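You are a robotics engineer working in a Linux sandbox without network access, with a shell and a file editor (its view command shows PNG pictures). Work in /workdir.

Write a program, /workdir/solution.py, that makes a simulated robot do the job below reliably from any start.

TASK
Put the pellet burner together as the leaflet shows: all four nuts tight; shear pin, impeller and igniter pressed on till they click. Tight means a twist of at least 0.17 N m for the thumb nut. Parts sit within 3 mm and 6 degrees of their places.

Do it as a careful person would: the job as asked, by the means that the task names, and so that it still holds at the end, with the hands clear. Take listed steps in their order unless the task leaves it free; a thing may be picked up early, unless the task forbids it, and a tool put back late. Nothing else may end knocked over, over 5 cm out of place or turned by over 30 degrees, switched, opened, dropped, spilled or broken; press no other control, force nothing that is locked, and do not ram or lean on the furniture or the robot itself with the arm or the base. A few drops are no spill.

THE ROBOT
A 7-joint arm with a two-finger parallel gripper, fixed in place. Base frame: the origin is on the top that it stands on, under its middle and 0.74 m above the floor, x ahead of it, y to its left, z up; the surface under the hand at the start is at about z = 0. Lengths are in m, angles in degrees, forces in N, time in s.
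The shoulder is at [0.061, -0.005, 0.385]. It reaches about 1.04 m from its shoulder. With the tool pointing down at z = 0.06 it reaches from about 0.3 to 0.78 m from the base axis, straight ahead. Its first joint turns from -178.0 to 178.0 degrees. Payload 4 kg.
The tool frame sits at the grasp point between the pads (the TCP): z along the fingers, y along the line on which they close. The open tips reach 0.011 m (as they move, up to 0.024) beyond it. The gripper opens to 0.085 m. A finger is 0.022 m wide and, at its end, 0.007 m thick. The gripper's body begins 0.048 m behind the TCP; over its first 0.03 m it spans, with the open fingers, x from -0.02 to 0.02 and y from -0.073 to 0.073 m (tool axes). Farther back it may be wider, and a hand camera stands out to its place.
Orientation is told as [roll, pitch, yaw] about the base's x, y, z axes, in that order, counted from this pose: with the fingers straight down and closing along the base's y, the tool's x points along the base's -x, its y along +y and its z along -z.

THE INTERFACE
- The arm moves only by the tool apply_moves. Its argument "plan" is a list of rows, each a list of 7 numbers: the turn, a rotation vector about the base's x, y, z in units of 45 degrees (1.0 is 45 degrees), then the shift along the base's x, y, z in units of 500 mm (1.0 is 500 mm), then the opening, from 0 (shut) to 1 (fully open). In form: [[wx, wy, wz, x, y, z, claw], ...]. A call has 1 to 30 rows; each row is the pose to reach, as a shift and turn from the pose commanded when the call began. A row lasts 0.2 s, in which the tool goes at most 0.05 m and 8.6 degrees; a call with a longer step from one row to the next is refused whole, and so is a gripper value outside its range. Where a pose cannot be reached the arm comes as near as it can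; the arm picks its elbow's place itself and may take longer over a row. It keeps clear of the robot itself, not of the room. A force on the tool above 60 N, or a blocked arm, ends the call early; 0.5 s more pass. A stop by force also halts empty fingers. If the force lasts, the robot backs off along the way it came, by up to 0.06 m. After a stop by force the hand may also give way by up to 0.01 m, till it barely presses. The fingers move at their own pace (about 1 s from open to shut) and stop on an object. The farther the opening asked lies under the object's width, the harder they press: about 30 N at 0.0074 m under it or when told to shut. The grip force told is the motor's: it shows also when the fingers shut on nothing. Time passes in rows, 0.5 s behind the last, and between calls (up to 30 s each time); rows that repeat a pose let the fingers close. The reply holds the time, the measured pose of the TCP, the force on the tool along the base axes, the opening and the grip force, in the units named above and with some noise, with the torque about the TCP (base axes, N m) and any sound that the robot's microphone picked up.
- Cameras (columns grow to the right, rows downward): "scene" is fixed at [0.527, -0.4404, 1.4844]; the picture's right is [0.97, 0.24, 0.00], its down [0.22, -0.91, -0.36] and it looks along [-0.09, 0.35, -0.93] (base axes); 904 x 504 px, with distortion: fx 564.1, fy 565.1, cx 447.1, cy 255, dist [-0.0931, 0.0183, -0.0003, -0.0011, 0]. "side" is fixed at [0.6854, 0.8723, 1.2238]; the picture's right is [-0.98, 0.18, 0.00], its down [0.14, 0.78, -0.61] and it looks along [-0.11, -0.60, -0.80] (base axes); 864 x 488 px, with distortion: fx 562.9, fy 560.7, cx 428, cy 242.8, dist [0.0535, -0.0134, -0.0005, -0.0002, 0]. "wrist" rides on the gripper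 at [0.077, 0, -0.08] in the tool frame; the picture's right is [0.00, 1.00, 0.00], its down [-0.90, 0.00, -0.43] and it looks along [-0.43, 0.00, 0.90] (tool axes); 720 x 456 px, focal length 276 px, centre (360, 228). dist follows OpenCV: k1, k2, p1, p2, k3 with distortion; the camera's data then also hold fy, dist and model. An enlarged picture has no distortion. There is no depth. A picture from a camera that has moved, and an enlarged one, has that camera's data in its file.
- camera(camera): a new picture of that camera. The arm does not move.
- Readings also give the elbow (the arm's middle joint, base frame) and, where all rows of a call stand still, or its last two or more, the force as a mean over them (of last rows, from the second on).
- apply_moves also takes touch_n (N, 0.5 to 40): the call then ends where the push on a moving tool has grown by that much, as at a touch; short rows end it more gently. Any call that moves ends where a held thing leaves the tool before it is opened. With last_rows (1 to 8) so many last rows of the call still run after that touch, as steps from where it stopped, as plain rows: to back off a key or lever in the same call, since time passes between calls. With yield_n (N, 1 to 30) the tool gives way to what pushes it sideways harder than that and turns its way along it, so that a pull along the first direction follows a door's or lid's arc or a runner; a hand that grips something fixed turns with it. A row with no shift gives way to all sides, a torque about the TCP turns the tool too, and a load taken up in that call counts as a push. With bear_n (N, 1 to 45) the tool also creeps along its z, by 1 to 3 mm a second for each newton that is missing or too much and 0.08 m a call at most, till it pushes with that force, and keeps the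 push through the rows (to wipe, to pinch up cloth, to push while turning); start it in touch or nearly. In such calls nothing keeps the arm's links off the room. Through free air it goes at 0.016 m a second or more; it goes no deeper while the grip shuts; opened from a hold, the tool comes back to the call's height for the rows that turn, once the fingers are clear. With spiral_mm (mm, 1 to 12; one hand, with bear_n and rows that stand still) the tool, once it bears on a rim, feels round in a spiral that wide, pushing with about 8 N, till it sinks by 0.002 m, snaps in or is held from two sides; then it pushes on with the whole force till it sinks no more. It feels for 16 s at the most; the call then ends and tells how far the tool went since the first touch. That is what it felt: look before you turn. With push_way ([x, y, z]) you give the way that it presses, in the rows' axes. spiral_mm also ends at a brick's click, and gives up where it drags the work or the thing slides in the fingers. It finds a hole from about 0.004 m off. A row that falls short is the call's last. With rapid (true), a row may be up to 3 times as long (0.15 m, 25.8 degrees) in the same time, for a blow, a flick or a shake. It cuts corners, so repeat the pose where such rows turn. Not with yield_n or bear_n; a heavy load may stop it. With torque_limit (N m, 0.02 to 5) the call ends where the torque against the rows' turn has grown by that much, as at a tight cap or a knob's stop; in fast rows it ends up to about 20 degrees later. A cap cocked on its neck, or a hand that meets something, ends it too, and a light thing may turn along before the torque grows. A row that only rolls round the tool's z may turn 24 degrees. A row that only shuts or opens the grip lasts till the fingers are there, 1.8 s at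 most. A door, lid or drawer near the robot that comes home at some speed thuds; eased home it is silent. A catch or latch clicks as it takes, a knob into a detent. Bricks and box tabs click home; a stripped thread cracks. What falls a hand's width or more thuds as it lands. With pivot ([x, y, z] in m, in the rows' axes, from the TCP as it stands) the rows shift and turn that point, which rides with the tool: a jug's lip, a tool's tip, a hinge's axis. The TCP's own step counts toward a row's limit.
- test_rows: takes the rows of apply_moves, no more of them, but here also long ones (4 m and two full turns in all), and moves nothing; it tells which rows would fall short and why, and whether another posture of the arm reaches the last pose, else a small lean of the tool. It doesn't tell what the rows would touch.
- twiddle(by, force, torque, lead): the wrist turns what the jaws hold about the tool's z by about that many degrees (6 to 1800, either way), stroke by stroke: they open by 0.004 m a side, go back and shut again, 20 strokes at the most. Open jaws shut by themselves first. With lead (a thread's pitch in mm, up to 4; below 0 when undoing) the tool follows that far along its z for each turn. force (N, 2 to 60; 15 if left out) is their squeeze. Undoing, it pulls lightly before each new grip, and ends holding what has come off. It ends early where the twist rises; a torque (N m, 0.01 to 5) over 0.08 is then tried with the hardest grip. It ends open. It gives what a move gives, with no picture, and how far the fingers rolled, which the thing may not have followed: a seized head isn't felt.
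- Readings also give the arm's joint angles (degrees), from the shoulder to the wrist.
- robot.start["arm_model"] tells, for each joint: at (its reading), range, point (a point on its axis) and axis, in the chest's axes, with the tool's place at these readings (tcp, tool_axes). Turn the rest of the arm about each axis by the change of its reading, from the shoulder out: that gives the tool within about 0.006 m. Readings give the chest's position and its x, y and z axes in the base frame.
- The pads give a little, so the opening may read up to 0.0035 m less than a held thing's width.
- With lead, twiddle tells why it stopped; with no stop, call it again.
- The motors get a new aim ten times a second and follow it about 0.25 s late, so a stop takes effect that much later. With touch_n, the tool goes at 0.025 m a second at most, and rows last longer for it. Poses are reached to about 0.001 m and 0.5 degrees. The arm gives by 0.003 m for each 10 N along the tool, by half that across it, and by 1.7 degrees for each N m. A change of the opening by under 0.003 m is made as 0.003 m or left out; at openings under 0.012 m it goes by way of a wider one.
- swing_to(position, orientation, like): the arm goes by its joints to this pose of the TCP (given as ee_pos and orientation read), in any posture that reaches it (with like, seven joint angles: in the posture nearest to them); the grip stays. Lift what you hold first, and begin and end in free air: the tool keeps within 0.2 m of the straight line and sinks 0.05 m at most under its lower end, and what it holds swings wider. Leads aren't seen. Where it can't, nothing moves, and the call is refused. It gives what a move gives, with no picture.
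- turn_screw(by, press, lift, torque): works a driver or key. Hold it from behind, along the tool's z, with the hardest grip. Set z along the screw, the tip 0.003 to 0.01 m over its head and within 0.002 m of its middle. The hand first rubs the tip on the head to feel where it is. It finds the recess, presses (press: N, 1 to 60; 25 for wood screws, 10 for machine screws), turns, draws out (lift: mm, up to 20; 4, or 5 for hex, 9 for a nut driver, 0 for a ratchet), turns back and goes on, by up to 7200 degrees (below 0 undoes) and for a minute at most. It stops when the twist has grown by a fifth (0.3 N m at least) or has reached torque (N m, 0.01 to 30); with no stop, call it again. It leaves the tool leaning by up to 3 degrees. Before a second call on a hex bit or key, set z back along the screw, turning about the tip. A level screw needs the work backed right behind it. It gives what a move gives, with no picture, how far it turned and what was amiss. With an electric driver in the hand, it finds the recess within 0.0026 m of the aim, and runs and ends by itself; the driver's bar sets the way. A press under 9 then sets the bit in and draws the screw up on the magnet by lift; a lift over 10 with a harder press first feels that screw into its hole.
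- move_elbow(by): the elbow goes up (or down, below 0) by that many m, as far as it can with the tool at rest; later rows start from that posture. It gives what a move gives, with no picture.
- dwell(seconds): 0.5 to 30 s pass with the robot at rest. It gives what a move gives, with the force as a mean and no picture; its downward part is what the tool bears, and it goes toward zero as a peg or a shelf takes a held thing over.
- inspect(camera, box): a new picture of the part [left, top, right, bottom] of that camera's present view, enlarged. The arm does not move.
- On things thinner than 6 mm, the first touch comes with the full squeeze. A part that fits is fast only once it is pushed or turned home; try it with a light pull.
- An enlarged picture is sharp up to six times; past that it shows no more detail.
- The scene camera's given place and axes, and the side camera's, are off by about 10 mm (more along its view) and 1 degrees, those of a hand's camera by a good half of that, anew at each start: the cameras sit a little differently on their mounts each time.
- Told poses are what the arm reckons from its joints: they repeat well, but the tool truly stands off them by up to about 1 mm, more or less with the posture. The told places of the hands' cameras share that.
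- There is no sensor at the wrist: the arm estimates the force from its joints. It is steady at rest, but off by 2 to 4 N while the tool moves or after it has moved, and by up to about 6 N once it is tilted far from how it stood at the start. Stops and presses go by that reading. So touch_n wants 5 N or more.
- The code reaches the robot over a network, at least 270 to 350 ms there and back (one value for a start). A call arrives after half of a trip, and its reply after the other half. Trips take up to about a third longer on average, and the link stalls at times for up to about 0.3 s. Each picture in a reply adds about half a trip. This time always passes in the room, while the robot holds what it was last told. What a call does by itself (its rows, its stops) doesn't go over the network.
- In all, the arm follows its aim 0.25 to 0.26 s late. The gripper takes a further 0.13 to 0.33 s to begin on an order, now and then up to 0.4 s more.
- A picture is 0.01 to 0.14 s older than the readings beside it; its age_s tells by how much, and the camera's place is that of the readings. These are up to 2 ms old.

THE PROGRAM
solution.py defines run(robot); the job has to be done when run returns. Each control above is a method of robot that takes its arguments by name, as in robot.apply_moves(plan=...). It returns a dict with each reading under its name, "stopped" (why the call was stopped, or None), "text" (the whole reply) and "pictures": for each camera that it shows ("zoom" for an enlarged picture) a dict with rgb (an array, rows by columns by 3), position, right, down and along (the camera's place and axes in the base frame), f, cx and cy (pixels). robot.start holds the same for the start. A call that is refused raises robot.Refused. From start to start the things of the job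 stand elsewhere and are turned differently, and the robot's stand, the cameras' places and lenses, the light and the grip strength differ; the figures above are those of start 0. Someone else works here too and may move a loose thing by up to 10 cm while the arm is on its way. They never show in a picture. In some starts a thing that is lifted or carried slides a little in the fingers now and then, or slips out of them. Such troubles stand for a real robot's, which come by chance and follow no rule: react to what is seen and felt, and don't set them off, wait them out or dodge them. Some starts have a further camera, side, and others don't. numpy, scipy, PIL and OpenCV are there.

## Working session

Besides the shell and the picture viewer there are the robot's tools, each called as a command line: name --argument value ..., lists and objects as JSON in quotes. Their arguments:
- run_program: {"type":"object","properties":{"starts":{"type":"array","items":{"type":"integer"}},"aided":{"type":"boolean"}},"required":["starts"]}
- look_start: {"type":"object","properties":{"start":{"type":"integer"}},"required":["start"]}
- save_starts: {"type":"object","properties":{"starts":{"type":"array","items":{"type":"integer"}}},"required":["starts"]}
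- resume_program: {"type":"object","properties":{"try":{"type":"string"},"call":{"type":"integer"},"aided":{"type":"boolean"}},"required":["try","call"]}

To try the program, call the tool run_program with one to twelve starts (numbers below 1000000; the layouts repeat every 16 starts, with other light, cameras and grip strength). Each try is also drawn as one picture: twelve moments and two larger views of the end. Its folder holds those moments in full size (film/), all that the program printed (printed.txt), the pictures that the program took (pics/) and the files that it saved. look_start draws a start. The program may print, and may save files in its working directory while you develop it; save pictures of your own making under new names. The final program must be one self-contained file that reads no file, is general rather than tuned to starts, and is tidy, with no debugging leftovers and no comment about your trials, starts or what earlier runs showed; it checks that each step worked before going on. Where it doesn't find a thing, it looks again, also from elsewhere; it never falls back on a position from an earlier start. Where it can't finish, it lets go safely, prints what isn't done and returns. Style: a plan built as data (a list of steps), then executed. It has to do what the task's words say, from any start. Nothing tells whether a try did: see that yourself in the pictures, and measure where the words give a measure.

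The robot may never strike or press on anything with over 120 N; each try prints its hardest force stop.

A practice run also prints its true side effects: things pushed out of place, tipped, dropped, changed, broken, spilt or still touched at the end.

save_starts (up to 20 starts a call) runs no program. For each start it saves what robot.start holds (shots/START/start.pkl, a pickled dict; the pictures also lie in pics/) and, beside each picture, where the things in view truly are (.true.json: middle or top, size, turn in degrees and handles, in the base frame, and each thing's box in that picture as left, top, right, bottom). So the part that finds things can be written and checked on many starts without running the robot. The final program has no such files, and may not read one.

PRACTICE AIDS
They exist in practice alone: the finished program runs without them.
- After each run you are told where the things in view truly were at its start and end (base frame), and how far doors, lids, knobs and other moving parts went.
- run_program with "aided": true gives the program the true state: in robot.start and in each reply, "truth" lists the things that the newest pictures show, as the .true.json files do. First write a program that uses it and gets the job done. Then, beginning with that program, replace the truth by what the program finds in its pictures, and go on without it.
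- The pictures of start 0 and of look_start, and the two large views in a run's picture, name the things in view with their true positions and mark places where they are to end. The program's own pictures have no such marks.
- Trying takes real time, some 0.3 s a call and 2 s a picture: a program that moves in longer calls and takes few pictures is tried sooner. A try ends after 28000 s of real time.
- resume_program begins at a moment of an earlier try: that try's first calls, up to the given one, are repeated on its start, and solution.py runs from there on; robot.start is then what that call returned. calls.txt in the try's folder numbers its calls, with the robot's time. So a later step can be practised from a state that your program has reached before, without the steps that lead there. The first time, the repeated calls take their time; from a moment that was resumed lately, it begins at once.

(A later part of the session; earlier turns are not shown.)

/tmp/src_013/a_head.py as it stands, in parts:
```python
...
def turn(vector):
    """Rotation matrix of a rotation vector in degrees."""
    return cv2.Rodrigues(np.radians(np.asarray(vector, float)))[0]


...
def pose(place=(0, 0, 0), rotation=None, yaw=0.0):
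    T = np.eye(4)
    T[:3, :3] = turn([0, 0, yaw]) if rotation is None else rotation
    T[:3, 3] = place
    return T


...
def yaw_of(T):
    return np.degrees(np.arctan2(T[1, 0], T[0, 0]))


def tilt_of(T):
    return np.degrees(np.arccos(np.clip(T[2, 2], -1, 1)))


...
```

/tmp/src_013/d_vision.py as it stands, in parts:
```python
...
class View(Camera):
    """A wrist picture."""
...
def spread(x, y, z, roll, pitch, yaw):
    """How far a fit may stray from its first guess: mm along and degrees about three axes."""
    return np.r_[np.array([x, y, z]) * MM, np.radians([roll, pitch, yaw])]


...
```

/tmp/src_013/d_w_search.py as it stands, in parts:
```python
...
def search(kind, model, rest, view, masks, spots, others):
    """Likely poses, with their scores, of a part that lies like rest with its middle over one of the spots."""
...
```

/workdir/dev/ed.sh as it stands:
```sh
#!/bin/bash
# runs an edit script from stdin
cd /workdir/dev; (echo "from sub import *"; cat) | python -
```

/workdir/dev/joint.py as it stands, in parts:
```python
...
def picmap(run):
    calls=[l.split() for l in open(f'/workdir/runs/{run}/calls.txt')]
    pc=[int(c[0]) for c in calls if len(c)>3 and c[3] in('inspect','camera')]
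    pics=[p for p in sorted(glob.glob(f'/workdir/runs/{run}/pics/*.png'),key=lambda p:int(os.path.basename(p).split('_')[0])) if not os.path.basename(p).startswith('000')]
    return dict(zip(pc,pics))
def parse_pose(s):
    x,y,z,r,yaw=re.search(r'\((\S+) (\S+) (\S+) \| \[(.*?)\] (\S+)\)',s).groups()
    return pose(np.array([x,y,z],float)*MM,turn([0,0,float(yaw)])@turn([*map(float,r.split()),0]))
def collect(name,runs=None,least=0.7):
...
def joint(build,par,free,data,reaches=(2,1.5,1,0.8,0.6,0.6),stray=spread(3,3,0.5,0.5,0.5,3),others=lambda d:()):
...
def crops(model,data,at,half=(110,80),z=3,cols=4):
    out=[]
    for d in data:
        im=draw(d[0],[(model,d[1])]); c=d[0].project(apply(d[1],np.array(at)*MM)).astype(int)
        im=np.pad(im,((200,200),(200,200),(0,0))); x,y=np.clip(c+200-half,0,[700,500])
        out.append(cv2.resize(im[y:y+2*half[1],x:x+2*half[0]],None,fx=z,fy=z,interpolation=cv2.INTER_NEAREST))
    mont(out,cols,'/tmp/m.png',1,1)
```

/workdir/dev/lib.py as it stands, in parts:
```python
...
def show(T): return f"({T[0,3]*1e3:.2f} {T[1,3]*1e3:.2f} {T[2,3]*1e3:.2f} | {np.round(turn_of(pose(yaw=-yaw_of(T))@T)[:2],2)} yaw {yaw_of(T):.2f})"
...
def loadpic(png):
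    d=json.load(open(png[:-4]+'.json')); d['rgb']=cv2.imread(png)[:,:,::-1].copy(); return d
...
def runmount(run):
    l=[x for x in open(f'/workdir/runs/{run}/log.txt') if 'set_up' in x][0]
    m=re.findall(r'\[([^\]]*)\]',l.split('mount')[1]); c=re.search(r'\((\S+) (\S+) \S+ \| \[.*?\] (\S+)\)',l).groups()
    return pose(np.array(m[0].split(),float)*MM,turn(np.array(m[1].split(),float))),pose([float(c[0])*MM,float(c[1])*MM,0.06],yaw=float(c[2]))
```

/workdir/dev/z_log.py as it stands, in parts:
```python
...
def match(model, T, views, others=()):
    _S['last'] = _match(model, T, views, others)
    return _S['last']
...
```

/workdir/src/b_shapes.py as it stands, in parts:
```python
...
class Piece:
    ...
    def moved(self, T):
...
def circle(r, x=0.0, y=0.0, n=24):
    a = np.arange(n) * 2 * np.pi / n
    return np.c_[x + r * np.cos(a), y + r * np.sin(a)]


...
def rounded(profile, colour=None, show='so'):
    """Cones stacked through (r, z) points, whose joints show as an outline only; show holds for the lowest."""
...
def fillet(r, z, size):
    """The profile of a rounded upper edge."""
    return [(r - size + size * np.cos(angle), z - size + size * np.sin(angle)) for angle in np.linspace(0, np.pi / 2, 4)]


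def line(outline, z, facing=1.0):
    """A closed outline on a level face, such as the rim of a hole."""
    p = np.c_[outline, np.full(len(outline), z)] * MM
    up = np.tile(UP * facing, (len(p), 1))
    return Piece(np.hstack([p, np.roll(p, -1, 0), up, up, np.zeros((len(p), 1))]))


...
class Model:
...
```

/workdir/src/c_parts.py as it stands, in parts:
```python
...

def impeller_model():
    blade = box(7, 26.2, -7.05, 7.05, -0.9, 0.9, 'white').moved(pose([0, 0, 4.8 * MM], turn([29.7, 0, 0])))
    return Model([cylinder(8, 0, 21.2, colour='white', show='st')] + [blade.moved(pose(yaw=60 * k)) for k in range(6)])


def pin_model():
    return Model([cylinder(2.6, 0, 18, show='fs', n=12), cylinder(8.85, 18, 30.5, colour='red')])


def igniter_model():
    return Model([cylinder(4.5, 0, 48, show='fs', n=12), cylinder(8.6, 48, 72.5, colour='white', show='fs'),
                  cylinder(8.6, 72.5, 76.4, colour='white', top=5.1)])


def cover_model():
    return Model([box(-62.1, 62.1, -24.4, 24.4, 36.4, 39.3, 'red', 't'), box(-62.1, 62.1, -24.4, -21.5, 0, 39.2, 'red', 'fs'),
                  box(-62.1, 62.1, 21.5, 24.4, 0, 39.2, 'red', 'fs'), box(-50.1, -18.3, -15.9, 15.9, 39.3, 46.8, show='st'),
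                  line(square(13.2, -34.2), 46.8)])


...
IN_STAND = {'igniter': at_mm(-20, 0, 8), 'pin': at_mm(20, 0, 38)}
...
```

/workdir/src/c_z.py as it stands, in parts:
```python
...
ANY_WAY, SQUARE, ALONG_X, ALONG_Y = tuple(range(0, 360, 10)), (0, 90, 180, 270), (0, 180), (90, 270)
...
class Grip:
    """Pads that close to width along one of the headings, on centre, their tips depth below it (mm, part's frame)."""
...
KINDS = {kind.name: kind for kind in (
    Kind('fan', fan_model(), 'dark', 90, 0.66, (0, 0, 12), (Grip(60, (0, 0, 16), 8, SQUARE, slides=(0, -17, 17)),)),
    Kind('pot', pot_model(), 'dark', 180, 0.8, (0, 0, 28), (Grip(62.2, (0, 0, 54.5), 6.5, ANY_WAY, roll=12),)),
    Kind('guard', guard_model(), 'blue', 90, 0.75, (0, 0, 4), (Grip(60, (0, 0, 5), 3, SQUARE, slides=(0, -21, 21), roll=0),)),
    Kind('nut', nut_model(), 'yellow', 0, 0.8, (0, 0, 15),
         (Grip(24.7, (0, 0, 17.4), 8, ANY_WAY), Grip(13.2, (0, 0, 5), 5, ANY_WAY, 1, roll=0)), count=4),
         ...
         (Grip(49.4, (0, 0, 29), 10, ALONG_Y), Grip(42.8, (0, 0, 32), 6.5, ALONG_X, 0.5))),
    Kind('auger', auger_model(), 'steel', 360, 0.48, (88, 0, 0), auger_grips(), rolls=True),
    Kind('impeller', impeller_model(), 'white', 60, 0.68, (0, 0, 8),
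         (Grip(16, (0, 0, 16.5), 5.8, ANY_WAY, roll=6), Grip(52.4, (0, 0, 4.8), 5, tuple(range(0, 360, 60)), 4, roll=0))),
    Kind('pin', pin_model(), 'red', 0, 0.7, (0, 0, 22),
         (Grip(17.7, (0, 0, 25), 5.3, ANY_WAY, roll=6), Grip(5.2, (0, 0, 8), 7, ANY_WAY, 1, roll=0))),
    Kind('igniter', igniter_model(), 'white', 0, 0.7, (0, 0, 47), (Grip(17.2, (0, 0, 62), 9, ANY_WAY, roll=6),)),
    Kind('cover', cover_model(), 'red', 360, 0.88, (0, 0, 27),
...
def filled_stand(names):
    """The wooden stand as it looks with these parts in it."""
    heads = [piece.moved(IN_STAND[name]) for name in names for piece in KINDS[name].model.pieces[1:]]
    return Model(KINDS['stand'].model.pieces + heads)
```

View /tmp/m.png

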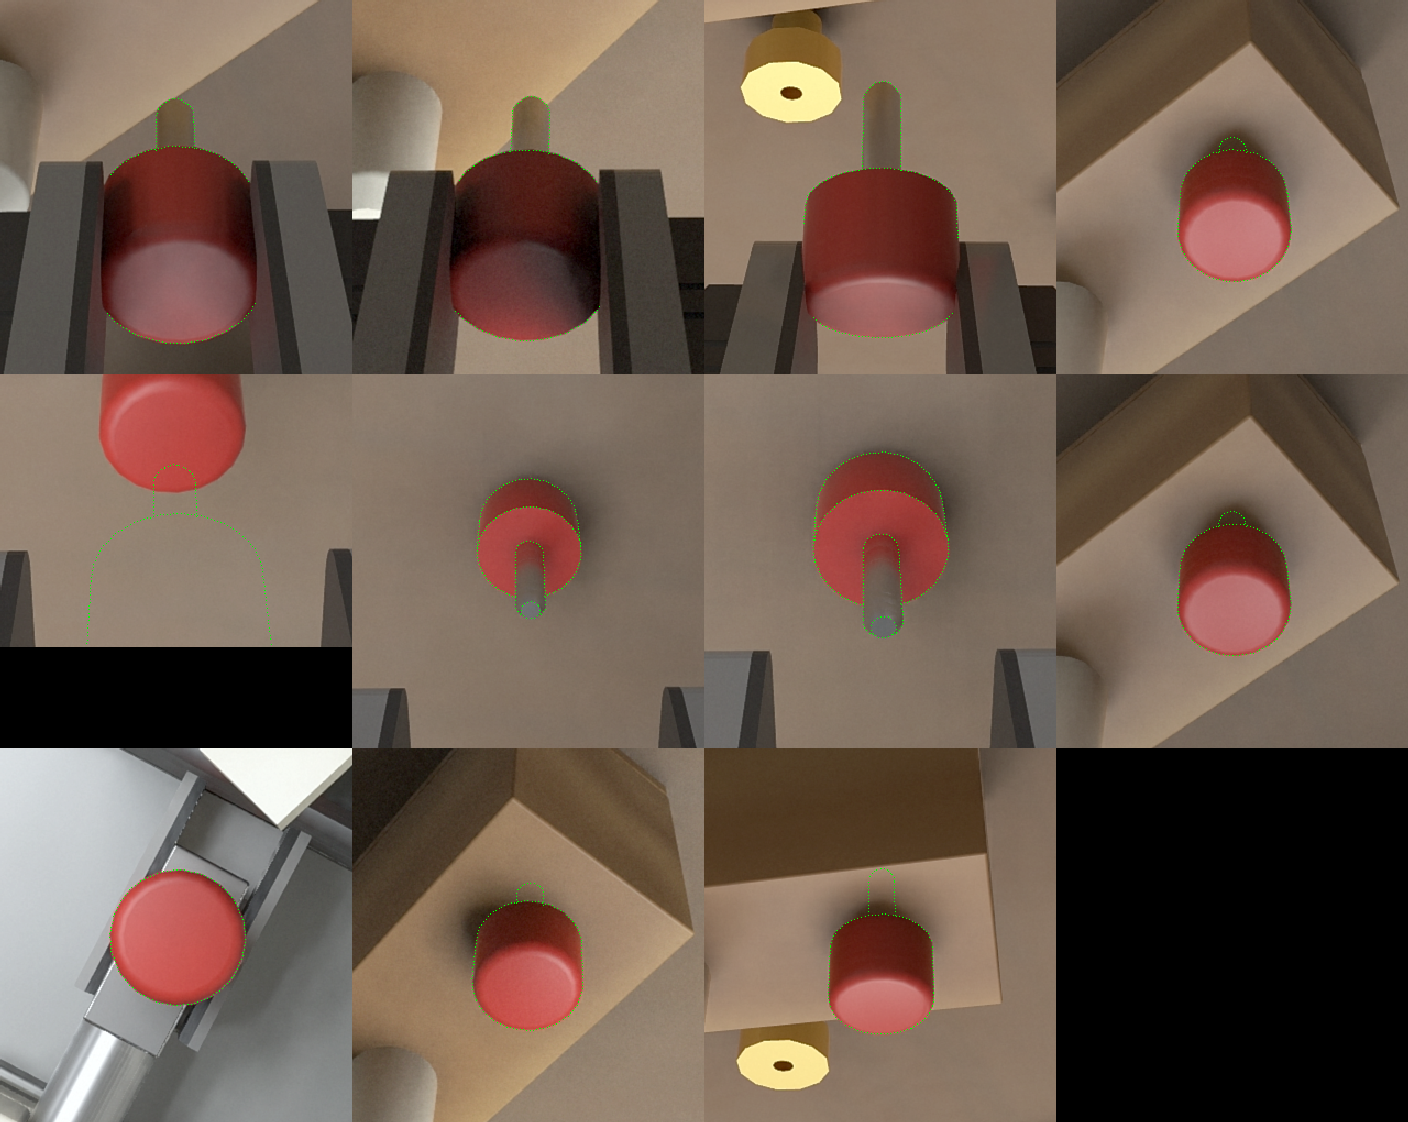

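```bash
cd /workdir; cat > /tmp/t2.py <<'E'
import sys; sys.path.insert(0,'/workdir/dev')
from joint import *
D=[d for d in collect('igniter',least=0.9) if tilt_of(d[1])<5]
for d in D:
    T=d[1]
    if 'refit' in d[2]: d[1]=pose([T[0,3],T[1,3],0.008])
def held(run,n,refit_n,z,w):
    mount,ch=runmount(run); pm=picmap(run); L=open(f'/workdir/runs/{run}/log.txt').read().split('\n')
    T=parse_pose([l for l in L if l.startswith(f'[{refit_n} ') and 'refit' in l][0])
    ps=[np.array(re.search(r' p \[(.*?)\]',[l for l in L if l.startswith(f'[{k} ') and '    . ' in l][0]).group(1).split(),float) for k in (n-2,n-1)]
    return [View(loadpic(pm[n]),mount,w),pose(np.r_[T[:2,3],z]+(ps[1]-ps[0])*MM),f'{run}:{n}',ch]
H=[held('014_start0',243,238,0.008,0.0166)]
def build(p):
    return Model([*rounded([(p['rt'],p['z0']),(p['r'],p['c']),(p['r'],p['h'])],show='fso'),*rounded([(p['R'],p['h']),(p['R'],p['neck']),(p['Rt'],p['top'])],'white','fso'),line(circle(p['Rt']),p['top'])])
par=dict(rt=3,z0=0,r=4.5,c=2,h=48,R=8.6,neck=72.5,top=76.4,Rt=5.1)
par=joint(build,par,list(par),D+H,stray=spread(2,2,0.3,0.3,0.3,3))
for d in D+H: print(d[2],show(d[1]),np.round(match(build(par),d[1],[d[0]]),2))
crops(build(par),H+D[:3],(0,0,45),half=(160,220),z=1.1,cols=4); os.rename('/tmp/m.png','/tmp/a.png')
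D=[d for d in collect('impeller',runs=glob.glob('/workdir/runs/01[34]*'),least=0.9) if tilt_of(d[1])<5]
for d in D:
    if 'refit' in d[2]: d[1]=pose([*d[1][:2,3],0],yaw=yaw_of(d[1]))
def build(p):
    blade = box(7, p['out'], -p['w'], p['w'], -p['t'], p['t'], 'white').moved(pose([0, 0, p['z'] * MM], turn([p['a'], 0, 0])))
    return Model(rounded([(p['R'],0),*fillet(p['R'],p['top'],p['f'])],'white') + [blade.moved(pose(yaw=60 * k)) for k in range(6)])
par=dict(out=26.2,w=7.05,t=.9,z=4.8,a=29.7,R=8,top=22,f=2.5)
print(np.mean([match(KINDS['impeller'].model,d[1],[d[0]])[0] for d in D]))
par=joint(build,par,list(par),D,stray=spread(2,2,0.3,0.3,0.3,3))
crops(build(par),D[:4],(0,0,10),half=(160,160),z=1.1,cols=4)
cv2.imwrite('/tmp/m.png',np.vstack([cv2.imread('/tmp/a.png'),cv2.imread('/tmp/m.png')]))
E
cd dev; python /tmp/t2.py
```

```text
rt=3.00 z0=0.00 r=4.73 c=1.78 h=48.24 R=8.56 neck=72.40 top=76.48 Rt=5.10 match 0.710
014_start0:238:refit (183.19 -234.81 7.95 | [ 0.03 -0.06] yaw -0.18) [0.62 1.  ]
014_start0:256:sits (344.00 -113.88 12.81 | [ 0.28 -0.34] yaw -75.02) [0.59 1.  ]
014_start0:263:sits (344.33 -114.53 10.90 | [ 0.69 -0.54] yaw -74.84) [0.71 1.  ]
014_start0:243 (183.53 -235.09 61.64 | [ 0.01 -0.03] yaw 0.04) [0.92 0.73]
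0.5778258233054973Traceback (most recent call last):
  File "/tmp/t2.py", line 27, in <module>
    par=joint(build,par,list(par),D,stray=spread(2,2,0.3,0.3,0.3,3))
  File "/workdir/dev/joint.py", line 45, in joint
    off,clear=find_edges(v,uv,nr,max(R*MM/px,1.8)); lat=np.c_[nr,-((uv-v.centre)/v.f*nr).sum(1)]@v.camera[:3,:3].T
              ~~~~~~~~~~^^^^^^^^^^^^^^^^^^^^^^^^^^
  File "/workdir/src/d_vision.py", line 153, in find_edges
    profile = sum(sample(view.log, *np.moveaxis(spots + k * across[:, None], 2, 0)) for k in (-1.5, 0, 1.5)) / 3
              ~~~^^^^^^^^^^^^^^^^^^^^^^^^^^^^^^^^^^^^^^^^^^^^^^^^^^^^^^^^^^^^^^^^^^^^^^^^^^^^^^^^^^^^^^^^^^^
  File "/workdir/src/d_vision.py", line 153, in <genexpr>
    profile = sum(sample(view.log, *np.moveaxis(spots + k * across[:, None], 2, 0)) for k in (-1.5, 0, 1.5)) / 3
                  ~~~~~~^^^^^^^^^^^^^^^^^^^^^^^^^^^^^^^^^^^^^^^^^^^^^^^^^^^^^^^^^^^
  File "/workdir/src/d_vision.py", line 100, in sample
    return cv2.remap(image, np.float32(u - 0.5), np.float32(v - 0.5), cv2.INTER_LINEAR)
           ~~~~~~~~~^^^^^^^^^^^^^^^^^^^^^^^^^^^^^^^^^^^^^^^^^^^^^^^^^^^^^^^^^^^^^^^^^^^
cv2.error: OpenCV(4.12.0) /io/opencv/modules/imgproc/src/imgwarp.cpp:1703: error: (-215:Assertion failed) !_map1.empty() in function 'remap'
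```

View /tmp/m.png

```text
The path /tmp/m.png does not exist. Please provide a valid path.
```

```bash
cd /workdir; grep -c REFUSED runs/014*/log.txt; grep -h REFUSED runs/014*/log.txt | cut -c1-250 | head; sed -i "s|^print(np.mean(\[match(KINDS\['impeller'\].*|D=[d for d in D if match(KINDS['impeller'].model,d[1],[d[0]])[0]>0.55]; print(len(D),np.mean([match(KINDS['impeller'].model,d[1],[d[0]])[0] for d in D]))|" /tmp/t2.py; cd dev; python /tmp/t2.py
```

```text
runs/014_start0/log.txt:0
runs/014_start3/log.txt:0
runs/014_start5/log.txt:0
runs/014_start8/log.txt:1
[39 64s] REFUSED swing_to it found no way there; nothing moved
rt=3.00 z0=0.00 r=4.73 c=1.78 h=48.24 R=8.56 neck=72.40 top=76.48 Rt=5.10 match 0.710
014_start0:238:refit (183.19 -234.81 7.95 | [ 0.03 -0.06] yaw -0.18) [0.62 1.  ]
014_start0:256:sits (344.00 -113.88 12.81 | [ 0.28 -0.34] yaw -75.02) [0.59 1.  ]
014_start0:263:sits (344.33 -114.53 10.90 | [ 0.69 -0.54] yaw -74.84) [0.71 1.  ]
014_start0:243 (183.53 -235.09 61.64 | [ 0.01 -0.03] yaw 0.04) [0.92 0.73]
6 0.7437852079700221
out=26.28 w=7.15 t=0.87 z=4.28 a=29.94 R=8.10 top=21.98 f=2.34 match 0.834
```

View /tmp/m.png

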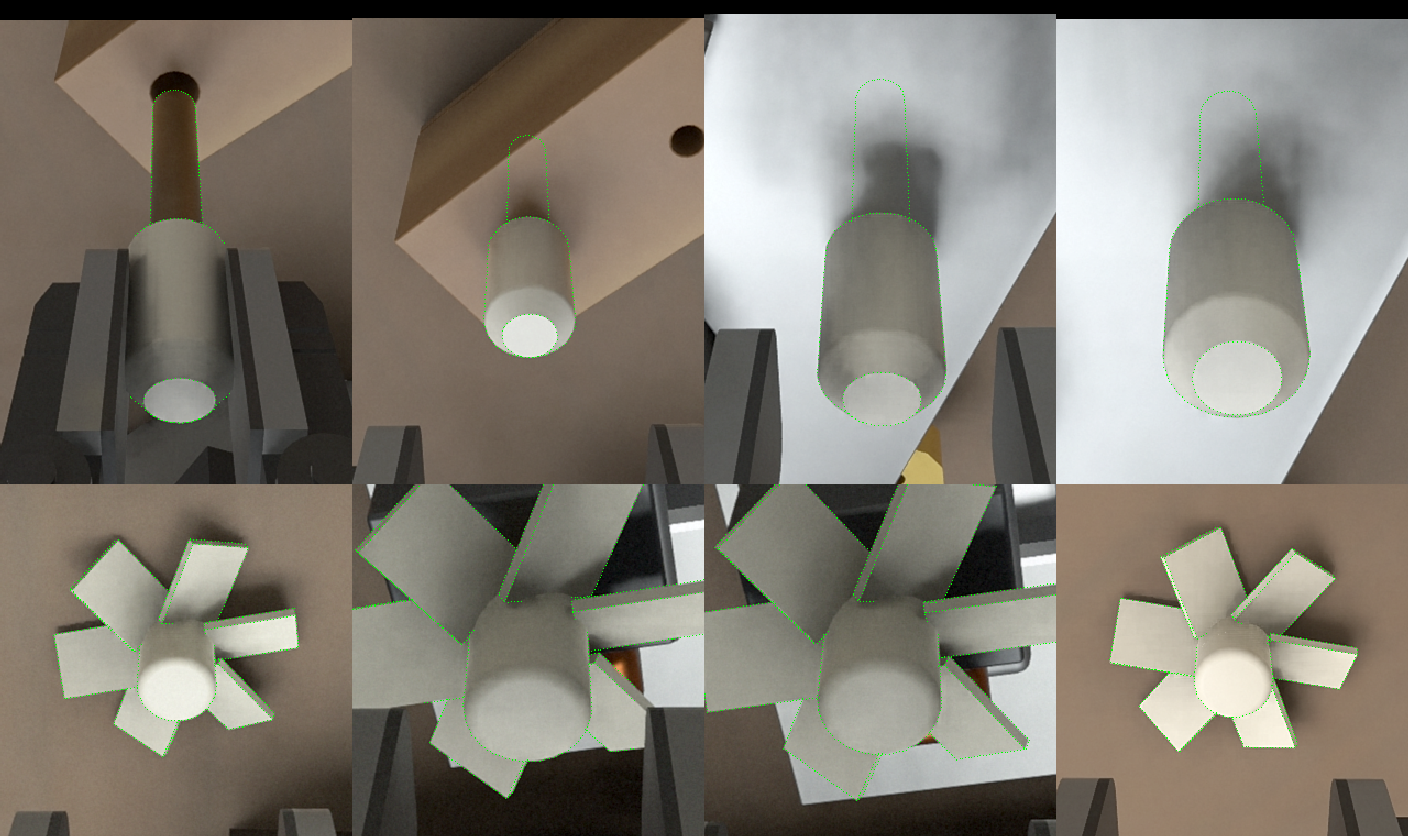

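```bash
cd /workdir; cat src/d_w_search.py; grep -h "survey" runs/01[34]*/log.txt | cut -c1-330; python - <<'E'
import re,glob,collections,numpy as np
S=collections.defaultdict(list)
for f in sorted(glob.glob('runs/01[34]*/log.txt')):
    for l in open(f):
        m=re.search(r'(refit|sits) (\w+) (\d\.\d+).*vs-truth \[(.*?)\]',l)
        if m:
            e=np.linalg.norm(np.array(m.group(4).split(),float))
            S[m.group(2),m.group(1),e<3.3].append(float(m.group(3)))
for k in sorted(S): print(k,np.sort(S[k])[[0,len(S[k])//4,len(S[k])//2,-1]],len(S[k]))
E
```

```text
# ---------------------------------------------------------------- finding things on the table

HUES = {'table': (0, 0), 'grey': (-0.145, 0.13), 'yellow': (0, -0.46), 'red': (0.8, 0.06), 'blue': (-0.57, 0.53),
        'wood': (0.12, -0.16)}


def colour_masks(view, table):
    """A mask for each colour name; table holds points that show the bare table for the most part."""
    smooth = cv2.GaussianBlur(np.log(view.rgb.astype(np.float32) + 12), (0, 0), 1.5)
    uv = view.project(table)
    smooth -= np.median(sample(smooth, uv[:, :1], uv[:, 1:])[:, 0], 0)
    light, hue = smooth[..., 1], smooth[..., ::2] - smooth[..., 1:2]
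    nearest = np.argmin([np.linalg.norm(hue - np.float32(value), axis=2) for value in HUES.values()], 0)
    masks = {name: nearest == k for k, name in enumerate(HUES)}
    masks['grey'] |= masks['table'] & (np.abs(light) > 0.9)
    masks['dark'], masks['white'] = masks['grey'] & (light < -0.3), masks['grey'] & (light > 0.1)
    masks['steel'] = masks['grey'] & (light > -0.8)
    masks['orange'] = masks['red'] | masks['yellow'] | masks['wood']
    return masks


def mask_at(mask, uv):
    column, row = np.clip(uv, 0, np.array(mask.shape[::-1]) - 1).astype(int).T
    return mask[row, column]


def colour_match(model, T, view, masks, others):
    """The share of the model's coloured faces that has the right colour in the view."""
    eye = apply(inverse(T), view.eye)
    points = model.low + (model.high - model.low) * np.random.default_rng(0).random((400, 3))
    entry = model.entry(eye, points)
    shown = np.isfinite(entry.min(1)) & view.sees(apply(T, points), others)
    colours = np.array([solid.colour or '' for solid in model.solids])[entry.argmin(1)][shown]
    uv = view.project(apply(T, points[shown]))
    right = sum(mask_at(masks[colour], uv[colours == colour]).sum() for colour in set(colours) - {''})
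    return right / max((colours != '').sum(), 1)


def search(kind, model, rest, view, masks, spots, others):
    """Likely poses, with their scores, of a part that lies like rest with its middle over one of the spots."""
    middle = apply(rest, model.middle)
    grown = cv2.morphologyEx(np.uint8(masks[kind.colour]), cv2.MORPH_OPEN, np.ones((3, 3), np.uint8))
    grown = cv2.dilate(grown, np.ones((7 + 6 * (tilt_of(rest) > 1),) * 2, np.uint8)) > 0
    spots = spots[mask_at(grown, view.project(spots + middle[2] * UP))]
    cells = np.unique(np.floor(spots / [0.08, 0.08, 0.05]), axis=0, return_inverse=True)[1]
    yaws = np.arange(0, max(kind.period, 1) if abs(rest[2, 2]) > 0.99 else 360, min(15, 0.42 / model.radius))
    trials = []
    for cell in set(cells):
        here = spots[cells == cell]
        centre, best = here.mean(0), []
        for yaw in yaws:
            T = pose(centre, yaw=yaw) @ shifted(rest, -middle * [1, 1, 0])
            scores = scan(model, T, here - centre, view, 1.6 * MM, model.radius / 10)
            best.append((scores.max(), shifted(T, here[scores.argmax()] - centre)))
        trials += sorted(best, key=lambda trial: -trial[0])[:3]
    found = []
    for _, T in sorted(trials, key=lambda trial: -trial[0])[:6 + 3 * kind.count]:
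        T = refine(model, T, [view], spread(5, 5, 1, 0.5, 0.5, 8), (4, 3, 2, 2), others)
        hit, seen = match(model, T, [view], others)
        found.append((hit / kind.usual * min(1, seen / 0.75) * colour_match(model, T, view, masks, others) ** 0.5, T))
    return found


def find_leaflet(chassis, views):
    """It stands behind the fan's side of the chassis and faces it."""
    shifts = grid(0.25, 0.07, 0, step=0.005) @ chassis[:3, :3].T
    sheet, trials = apply(chassis @ at_mm(0, 240, -DECK), LEAFLET.wire), []
    views = sorted(views, key=lambda view: -view.sees(sheet, [(BASE, np.eye(4))]).sum())[:2]
    for yaw in range(-12, 13, 2):
        T = chassis @ at_mm(0, 240, -DECK) @ pose(yaw=yaw)
        scores = sum(scan(LEAFLET, T, shifts, view, 3 * MM, 8 * MM) for view in views)
        trials.append((scores.max(), shifted(T, shifts[scores.argmax()])))
    T = max(trials, key=lambda trial: trial[0])[1]
    return refine(LEAFLET, T, views, spread(10, 10, 0.1, 0.01, 0.01, 3), (8, 6, 4, 3))
[52 112s] survey stations 5 rest:1.20 bearing:1.13 auger:1.09 guard:1.08 nut:1.06 nut:1.04 motor:1.03 impeller:1.02 nut:1.01 nut:1.00 cover:1.00 stand:0.97 igniter:1.00 pin:1.00 funnel:0.94 mug:0.89 spreader:0.86 pot:1.08 fan:1.33 cpu 36
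[49 117s] survey stations 5 nut:1.08 nut:1.01 nut:1.01 spreader:0.99 cover:0.99 stand:0.97 igniter:1.00 pin:1.00 motor:0.96 rest:0.94 funnel:0.94 guard:0.91 auger:0.90 nut:0.90 impeller:0.89 pot:0.87 fan:1.29 bearing:1.10 cpu 37
[49 113s] survey stations 5 rest:1.18 fan:1.16 spreader:1.10 bearing:1.08 nut:1.06 nut:1.05 funnel:1.04 stand:1.03 igniter:1.00 pin:1.00 cover:1.02 motor:0.99 guard:0.99 impeller:0.93 auger:0.92 pot:0.89 nut:0.88 mug:0.69 nut:0.93 cpu 35
[52 114s] survey stations 5 auger:1.22 guard:1.14 motor:1.10 funnel:1.07 spreader:1.06 pot:1.05 bearing:1.05 cover:1.05 stand:1.01 igniter:1.00 pin:1.00 nut:1.01 rest:0.98 nut:0.96 impeller:0.96 nut:0.92 fan:1.32 nut:1.23 cpu 35
[45 70s] survey stations 5 rest:1.44 fan:1.16 nut:1.16 auger:1.15 guard:1.13 nut:1.08 spreader:1.07 funnel:1.06 stand:1.04 igniter:1.00 pin:1.00 nut:1.04 nut:1.04 cover:1.02 pot:1.01 impeller:1.00 motor:0.98 bearing:0.85 mug:0.63 cpu 30
[225 462s] survey stations 9 rest:1.28 fan:1.17 auger:1.52 guard:1.20 nut:1.08 spreader:1.07 funnel:1.00 stand:1.04 igniter:1.00 pin:1.00 nut:1.04 nut:1.04 cover:1.02 pot:1.09 impeller:1.00 motor:0.98 bearing:0.85 mug:0.63 nut:0.63 cpu 10
[80 142s] survey stations 10 spreader:1.17 nut:1.13 funnel:1.05 nut:1.05 nut:1.05 nut:1.04 impeller:1.04 bearing:1.02 guard:0.99 motor:0.97 cover:0.97 pot:0.93 rest:0.91 auger:0.90 mug:0.80 fan:1.29 stand:0.82 igniter:1.00 pin:1.00 cpu 36
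[48 99s] survey stations 5 bearing:1.15 nut:1.12 auger:1.12 fan:1.10 nut:1.08 guard:1.08 rest:1.06 nut:1.04 cover:1.01 impeller:1.00 motor:0.97 funnel:0.95 spreader:0.95 nut:0.93 pot:0.81 mug:0.67 stand:1.02 igniter:1.00 pin:1.00 cpu 24
[82 134s] survey stations 10 rest:1.42 fan:1.12 bearing:1.11 nut:1.08 stand:1.00 igniter:1.00 pin:1.00 guard:1.00 cover:1.00 funnel:0.95 spreader:0.95 nut:0.94 nut:0.89 impeller:0.87 pot:0.86 motor:1.02 auger:0.90 nut:1.03 cpu 28
[44 69s] survey stations 5 fan:1.17 spreader:1.17 nut:1.10 nut:1.09 impeller:1.09 funnel:1.09 rest:1.08 nut:1.06 stand:1.06 igniter:1.00 pin:1.00 motor:1.06 auger:1.04 cover:1.04 guard:1.04 pot:1.00 nut:1.00 bearing:0.99 cpu 23
[45 70s] survey stations 5 rest:1.43 nut:1.19 fan:1.18 auger:1.15 guard:1.14 spreader:1.11 nut:1.11 nut:1.10 funnel:1.07 nut:1.04 cover:1.03 pot:1.02 stand:1.00 igniter:1.00 pin:1.00 impeller:0.98 motor:0.91 mug:0.88 bearing:0.83 cpu 20
('auger', 'refit', np.False_) [0.18 0.18 0.18 0.18] 2
('auger', 'refit', np.True_) [0.9  1.47 1.51 1.61] 30
('auger', 'sits', np.True_) [1.3  1.32 1.43 1.49] 4
('bearing', 'refit', np.True_) [0.92 1.1  1.13 1.19] 9
('bearing', 'sits', np.True_) [1.03 1.1  1.12 1.18] 4
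('cover', 'refit', np.True_) [0.96 1.01 1.01 1.03] 5
('cover', 'sits', np.True_) [0.97 0.97 0.97 0.97] 1
('fan', 'refit', np.False_) [0.05 0.05 0.05 0.05] 1
('fan', 'refit', np.True_) [1.17 1.22 1.29 1.33] 10
('funnel', 'refit', np.True_) [1.   1.   1.   1.01] 3
('funnel', 'sits', np.True_) [0.86 0.86 0.86 0.86] 1
('guard', 'refit', np.True_) [0.89 1.17 1.19 1.22] 7
('igniter', 'refit', np.True_) [1.22 1.22 1.22 1.22] 1
('igniter', 'sits', np.True_) [1.19 1.19 1.35 1.35] 2
('impeller', 'refit', np.False_) [0.2 0.2 0.2 0.2] 1
('impeller', 'refit', np.True_) [0.95 1.19 1.21 1.26] 9
('impeller', 'sits', np.True_) [1.12 1.15 1.19 1.23] 8
('motor', 'refit', np.True_) [1.01 1.02 1.05 1.18] 8
('motor', 'sits', np.True_) [0.95 1.06 1.09 1.12] 4
('nut', 'refit', np.False_) [0.   0.11 0.22 0.84] 12
('nut', 'refit', np.True_) [0.93 1.14 1.2  1.24] 26
('pin', 'refit', np.False_) [0.01 0.43 0.64 1.  ] 20
('pin', 'refit', np.True_) [0.49 0.77 1.08 1.33] 47
('pin', 'sits', np.False_) [0.92 0.92 0.93 0.93] 2
('pin', 'sits', np.True_) [1.3 1.3 1.3 1.3] 1
('pot', 'refit', np.True_) [1.06 1.08 1.1  1.14] 10
('pot', 'sits', np.True_) [1.05 1.08 1.09 1.1 ] 4
('spreader', 'refit', np.False_) [0.07 0.07 0.07 0.07] 1
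('spreader', 'refit', np.True_) [1.04 1.04 1.08 1.11] 3
('spreader', 'sits', np.True_) [1.09 1.09 1.09 1.09] 1
```

```bash
cd /workdir; dev/ed.sh <<'E'
cut('src/c_parts.py','def impeller_model():','def cover_model():','''def impeller_model():
    blade = box(7, 26.3, -7.15, 7.15, -0.9, 0.9, 'white').moved(pose([0, 0, 4.3 * MM], turn([30, 0, 0])))
    return Model(rounded([(8.1, 0), *fillet(8.1, 22, 2.3)], 'white') + [blade.moved(pose(yaw=60 * k)) for k in range(6)])


def pin_model():
    shaft = rounded([(1.5, 0), (2.4, 1.4), (2.4, 18)], show='fso')
    return Model(shaft + rounded([(9, 18), *fillet(9, 31.1, 2.2)], 'red', 'fso'))


def igniter_model():
    rod = rounded([(3, 0), (4.6, 1.8), (4.6, 48.2)], show='fso')
    return Model(rod + rounded([(8.55, 48.2), (8.55, 72.4), (5.1, 76.4)], 'white', 'fso') + [line(circle(5.1), 76.4)])


''')
sub('src/c_z.py','''    heads = [piece.moved(IN_STAND[name]) for name in names for piece in KINDS[name].model.pieces[1:]]
    return Model(KINDS['stand'].model.pieces + heads)''','''    parts = [piece.moved(IN_STAND[name]) for name in names for piece in KINDS[name].model.pieces]
    return Model(KINDS['stand'].model.pieces + parts)''')
sub('src/c_z.py',"'white', 60, 0.68, (0, 0, 8),\n         (Grip(16, (0, 0, 16.5), 5.8, ANY_WAY, roll=6), Grip(52.4, (0, 0, 4.8), 5,","'white', 60, 0.74, (0, 0, 8),\n         (Grip(16.2, (0, 0, 16), 5.8, ANY_WAY, roll=6), Grip(52.6, (0, 0, 4.3), 5,")
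sub('src/c_z.py',"'red', 0, 0.7, (0, 0, 22),\n         (Grip(17.7, (0, 0, 25), 5.3, ANY_WAY, roll=6), Grip(5.2, (0, 0, 8)","'red', 0, 0.82, (0, 0, 22),\n         (Grip(18, (0, 0, 24.5), 5, ANY_WAY, roll=6), Grip(4.8, (0, 0, 8)")
sub('src/c_z.py',"'white', 0, 0.7, (0, 0, 47)","'white', 0, 0.8, (0, 0, 47)")
sub('src/c_z.py',"'dark', 90, 0.66","'dark', 90, 0.72")
sub('src/c_z.py',"'steel', 360, 0.48","'steel', 360, 0.54")
E
cd dev; python - <<'E'
from lib import *
for k in KINDS.values():
    print(k.name,[(round(tilt_of(r)),round(np.degrees(np.arctan2(-r[2,1],-r[2,0])))) for r in k.rests], len(k.model.wire))
E
```

```text
fan [(0, -180), (90, -180), (180, 0)] 352
pot [(0, -180), (44, -90), (44, 95), (50, 129), (50, -129), (44, -95), (56, 138), (56, -138), (90, 165), (90, -174), (90, -165), (180, 0)] 1188
guard [(0, -180), (90, -180), (180, 0)] 488
nut [(0, -180), (65, 0), (90, 0), (180, 0)] 240
bearing [(0, -180), (90, -90), (90, -180), (180, 0)] 170
motor [(0, -180), (91, 180), (90, 0), (114, -90), (111, 53), (114, -54), (114, 90), (134, -31), (137, 0), (144, -145), (146, -90), (145, 135)] 990
auger [(0, -180), (30, -90), (30, 90), (60, -90), (60, 90), (90, -90)] 1788
impeller [(0, -180), (142, 162), (147, -112), (147, -100), (180, 0)] 552
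pin [(68, 0), (90, 0), (180, 0)] 384
igniter [(85, 0), (180, 0)] 720
cover [(0, -180), (90, -180), (90, -90), (90, 0), (90, 90), (175, 0)] 808
spreader [(0, -180), (60, 0), (97, 0), (180, 0)] 1064
funnel [(0, -180), (64, 180), (180, 0)] 452
stand [(0, -180)] 236
rest [(0, -180)] 390
mug [(0, -180)] 1032
```

```bash
cd /workdir; ls; wc -l src/*; cat dev/build.sh; cat src/a_head.py src/b_shapes.py
```

```text
__pycache__
dev
pics
runs
shots
solution.py
src
start0
    85 src/a_head.py
   122 src/b_shapes.py
   177 src/c_parts.py
    98 src/c_z.py
   268 src/d_vision.py
    74 src/d_w_search.py
   196 src/e_arm.py
   300 src/f_bench.py
   116 src/g_hand.py
   208 src/h_scout.py
   371 src/i_fitter.py
    68 src/j_plan.py
  2083 total
#!/bin/bash
# usage: build.sh [extra dev file ...]   concatenates src/[a-y]_*.py (+ extras) into solution.py
cd /workdir
python - "$@" <<'PY'
import glob,sys
files=sorted(glob.glob('src/[a-y]_*.py'))+sys.argv[1:]
open('solution.py','w').write('\n\n\n'.join(open(f).read().strip('\n') for f in files)+'\n')
PY
python -m py_compile solution.py && wc -l solution.py
"""Assembles the pellet burner as its leaflet shows.

Every part is found by fitting an edge model to wrist-camera pictures, picked up, measured again in the
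fingers, lined up with its seat and set down by touch.  Lengths are in m (models in mm), angles in degrees.
"""
import contextlib
import functools
import itertools
from dataclasses import dataclass

import cv2
import numpy as np
from scipy.optimize import least_squares
from scipy.spatial import ConvexHull
from scipy.spatial.transform import Rotation

MM = 0.001
UP = np.array([0.0, 0.0, 1.0])


# ---------------------------------------------------------------- poses

def unit(v):
    v = np.asarray(v, float)
    return v / np.maximum(np.linalg.norm(v, axis=-1, keepdims=True), 1e-12)


def turn(vector):
    """Rotation matrix of a rotation vector in degrees."""
    return cv2.Rodrigues(np.radians(np.asarray(vector, float)))[0]


def turn_of(matrix):
    """Rotation vector in degrees of a rotation matrix (or of a pose)."""
    return Rotation.from_matrix(matrix[:3, :3]).as_rotvec(degrees=True)


def pose(place=(0, 0, 0), rotation=None, yaw=0.0):
    T = np.eye(4)
    T[:3, :3] = turn([0, 0, yaw]) if rotation is None else rotation
    T[:3, 3] = place
    return T


def inverse(T):
    return pose(-T[:3, :3].T @ T[:3, 3], T[:3, :3].T)


def apply(T, points):
    return np.asarray(points, float) @ T[:3, :3].T + T[:3, 3]


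def shifted(T, by):
    return pose(T[:3, 3] + by, T[:3, :3])


def turned(T, vector, about):
    return pose(about, turn(vector)) @ shifted(T, -about)


def yaw_of(T):
    return np.degrees(np.arctan2(T[1, 0], T[0, 0]))


def tilt_of(T):
    return np.degrees(np.arccos(np.clip(T[2, 2], -1, 1)))


def wrap(angle, period=360.0):
    return (angle + period / 2) % period - period / 2


def heading(angle):
    return np.array([np.cos(np.radians(angle)), np.sin(np.radians(angle)), 0.0])


def apart(A, B):
    """Distance between the origins of two poses."""
    return float(np.linalg.norm(A[:3, 3] - B[:3, 3]))


def angle_between(A, B):
    return float(np.linalg.norm(turn_of(B @ inverse(A))))


# ---------------------------------------------------------------- edge models

@dataclass
class Piece:
    """A convex solid (or, without planes, a line drawn on one).  An edge row holds both ends, the normals of
    both faces, and whether it shows only as an outline."""
    edges: np.ndarray
    planes: np.ndarray = None
    corners: np.ndarray = None
    colour: str = None

    def moved(self, T):
        R, t, e = T[:3, :3], T[:3, 3], self.edges
        edges = np.hstack([apply(T, e[:, 0:3]), apply(T, e[:, 3:6]), e[:, 6:9] @ R.T, e[:, 9:12] @ R.T, e[:, 12:]])
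        if self.planes is None:
            return Piece(edges)
        normals = self.planes[:, :3] @ R.T
        return Piece(edges, np.c_[normals, self.planes[:, 3] + normals @ t], apply(T, self.corners), self.colour)


def circle(r, x=0.0, y=0.0, n=24):
    a = np.arange(n) * 2 * np.pi / n
    return np.c_[x + r * np.cos(a), y + r * np.sin(a)]


def rect(x0, x1, y0, y1):
    return np.array([[x0, y0], [x1, y0], [x1, y1], [x0, y1]], float)


def square(half, x=0.0):
    return rect(x - half, x + half, -half, half)


def loft(foot, z0, top, z1, colour=None, show='fst'):
    """The solid between two outlines; show names the edges to use: foot, sides, top, or the top as an outline only."""
    n = len(foot)
    low, high = np.c_[foot, np.full(n, z0)] * MM, np.c_[top, np.full(n, z1)] * MM
    side = unit(np.cross(np.roll(low, -1, 0) - low, high - low))
    up, flag = np.tile(UP, (n, 1)), np.zeros((n, 1))
    rows = {'f': np.hstack([low, np.roll(low, -1, 0), side, -up, flag]),
            't': np.hstack([high, np.roll(high, -1, 0), side, up, flag]),
            'o': np.hstack([high, np.roll(high, -1, 0), side, up, flag + 1]),
            's': np.hstack([low, high, side, np.roll(side, 1, 0), flag + (n > 4)])}
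    planes = np.vstack([np.c_[side, (side * low).sum(1)], [0, 0, 1, z1 * MM], [0, 0, -1, -z0 * MM]])
    return Piece(np.vstack([rows[k] for k in show] or [np.zeros((0, 13))]), planes, np.vstack([low, high]), colour)


def box(x0, x1, y0, y1, z0, z1, colour=None, show='fst'):
    return loft(rect(x0, x1, y0, y1), z0, rect(x0, x1, y0, y1), z1, colour, show)


def cylinder(r, z0, z1, x=0.0, y=0.0, colour=None, show='fst', n=24, top=None):
    return loft(circle(r, x, y, n), z0, circle(top or r, x, y, n), z1, colour, show)


def rounded(profile, colour=None, show='so'):
    """Cones stacked through (r, z) points, whose joints show as an outline only; show holds for the lowest."""
    cones = [cylinder(r, z0, z1, colour=colour, show='so' if k else show, top=top)
             for k, ((r, z0), (top, z1)) in enumerate(zip(profile, profile[1:]))]
    for cone, above in zip(cones, cones[1:]):
        cone.edges[-24:, 9:12] = above.edges[-24:, 6:9]
    return cones


def fillet(r, z, size):
    """The profile of a rounded upper edge."""
    return [(r - size + size * np.cos(angle), z - size + size * np.sin(angle)) for angle in np.linspace(0, np.pi / 2, 4)]


def line(outline, z, facing=1.0):
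    """A closed outline on a level face, such as the rim of a hole."""
    p = np.c_[outline, np.full(len(outline), z)] * MM
    up = np.tile(UP * facing, (len(p), 1))
    return Piece(np.hstack([p, np.roll(p, -1, 0), up, up, np.zeros((len(p), 1))]))


def dotted(starts, ends, gap):
    """Points at most gap apart along line segments."""
    counts = np.ceil(np.linalg.norm(ends - starts, axis=1) / gap).astype(int) + 1
    return np.vstack([np.linspace(a, b, n) for a, b, n in zip(starts, ends, counts)])


class Model:
    def __init__(self, pieces):
        self.pieces = pieces
        self.edges = np.vstack([p.edges for p in pieces])
        self.solids = [p for p in pieces if p.planes is not None]
        self.corners = np.vstack([p.corners for p in self.solids])
        self.low, self.high = self.corners.min(0), self.corners.max(0)
        self.middle = (self.low + self.high) / 2
        self.radius = np.linalg.norm(self.corners - self.middle, axis=1).max()
        self.planes = np.vstack([p.planes for p in self.solids])
        self.first = np.cumsum([0] + [len(p.planes) for p in self.solids[:-1]])

    def wire(self):
        """Points along all edges."""
        lines = [self.edges[:, :6]]
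        for low, high in (np.split(solid.corners, 2) for solid in self.solids):
            lines += [np.hstack(pair) for pair in ((low, high), (low, np.roll(low, 1, 0)), (high, np.roll(high, 1, 0)))]
        lines = np.vstack(lines)
        return np.unique(dotted(lines[:, :3], lines[:, 3:], max(3 * MM, self.radius / 70)).round(4), axis=0)

    def entry(self, eye, points, grow=0.0):
        """For each ray from eye and each solid: the share of the way to its point at which it enters, or inf."""
        normals = self.planes[:, :3]
        rate = (points - eye) @ normals.T
        rate[np.abs(rate) < 1e-12] = 1e-12
        share = (self.planes[:, 3] + grow - normals @ eye) / rate
        enter = np.maximum.reduceat(np.where(rate < 0, share, -np.inf), self.first, axis=1)
        leave = np.minimum.reduceat(np.where(rate > 0, share, np.inf), self.first, axis=1)
        return np.where((enter < leave) & (leave > 0), enter, np.inf)

    def hides(self, eye, points, grow=-0.25 * MM):
        return self.entry(eye, points, grow).min(1) < 1

    def distance(self, points):
        """Roughly how far points lie outside the model; below 0 inside."""
        over = points @ self.planes[:, :3].T - self.planes[:, 3]
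        return np.maximum.reduceat(over, self.first, axis=1).min(1)
```

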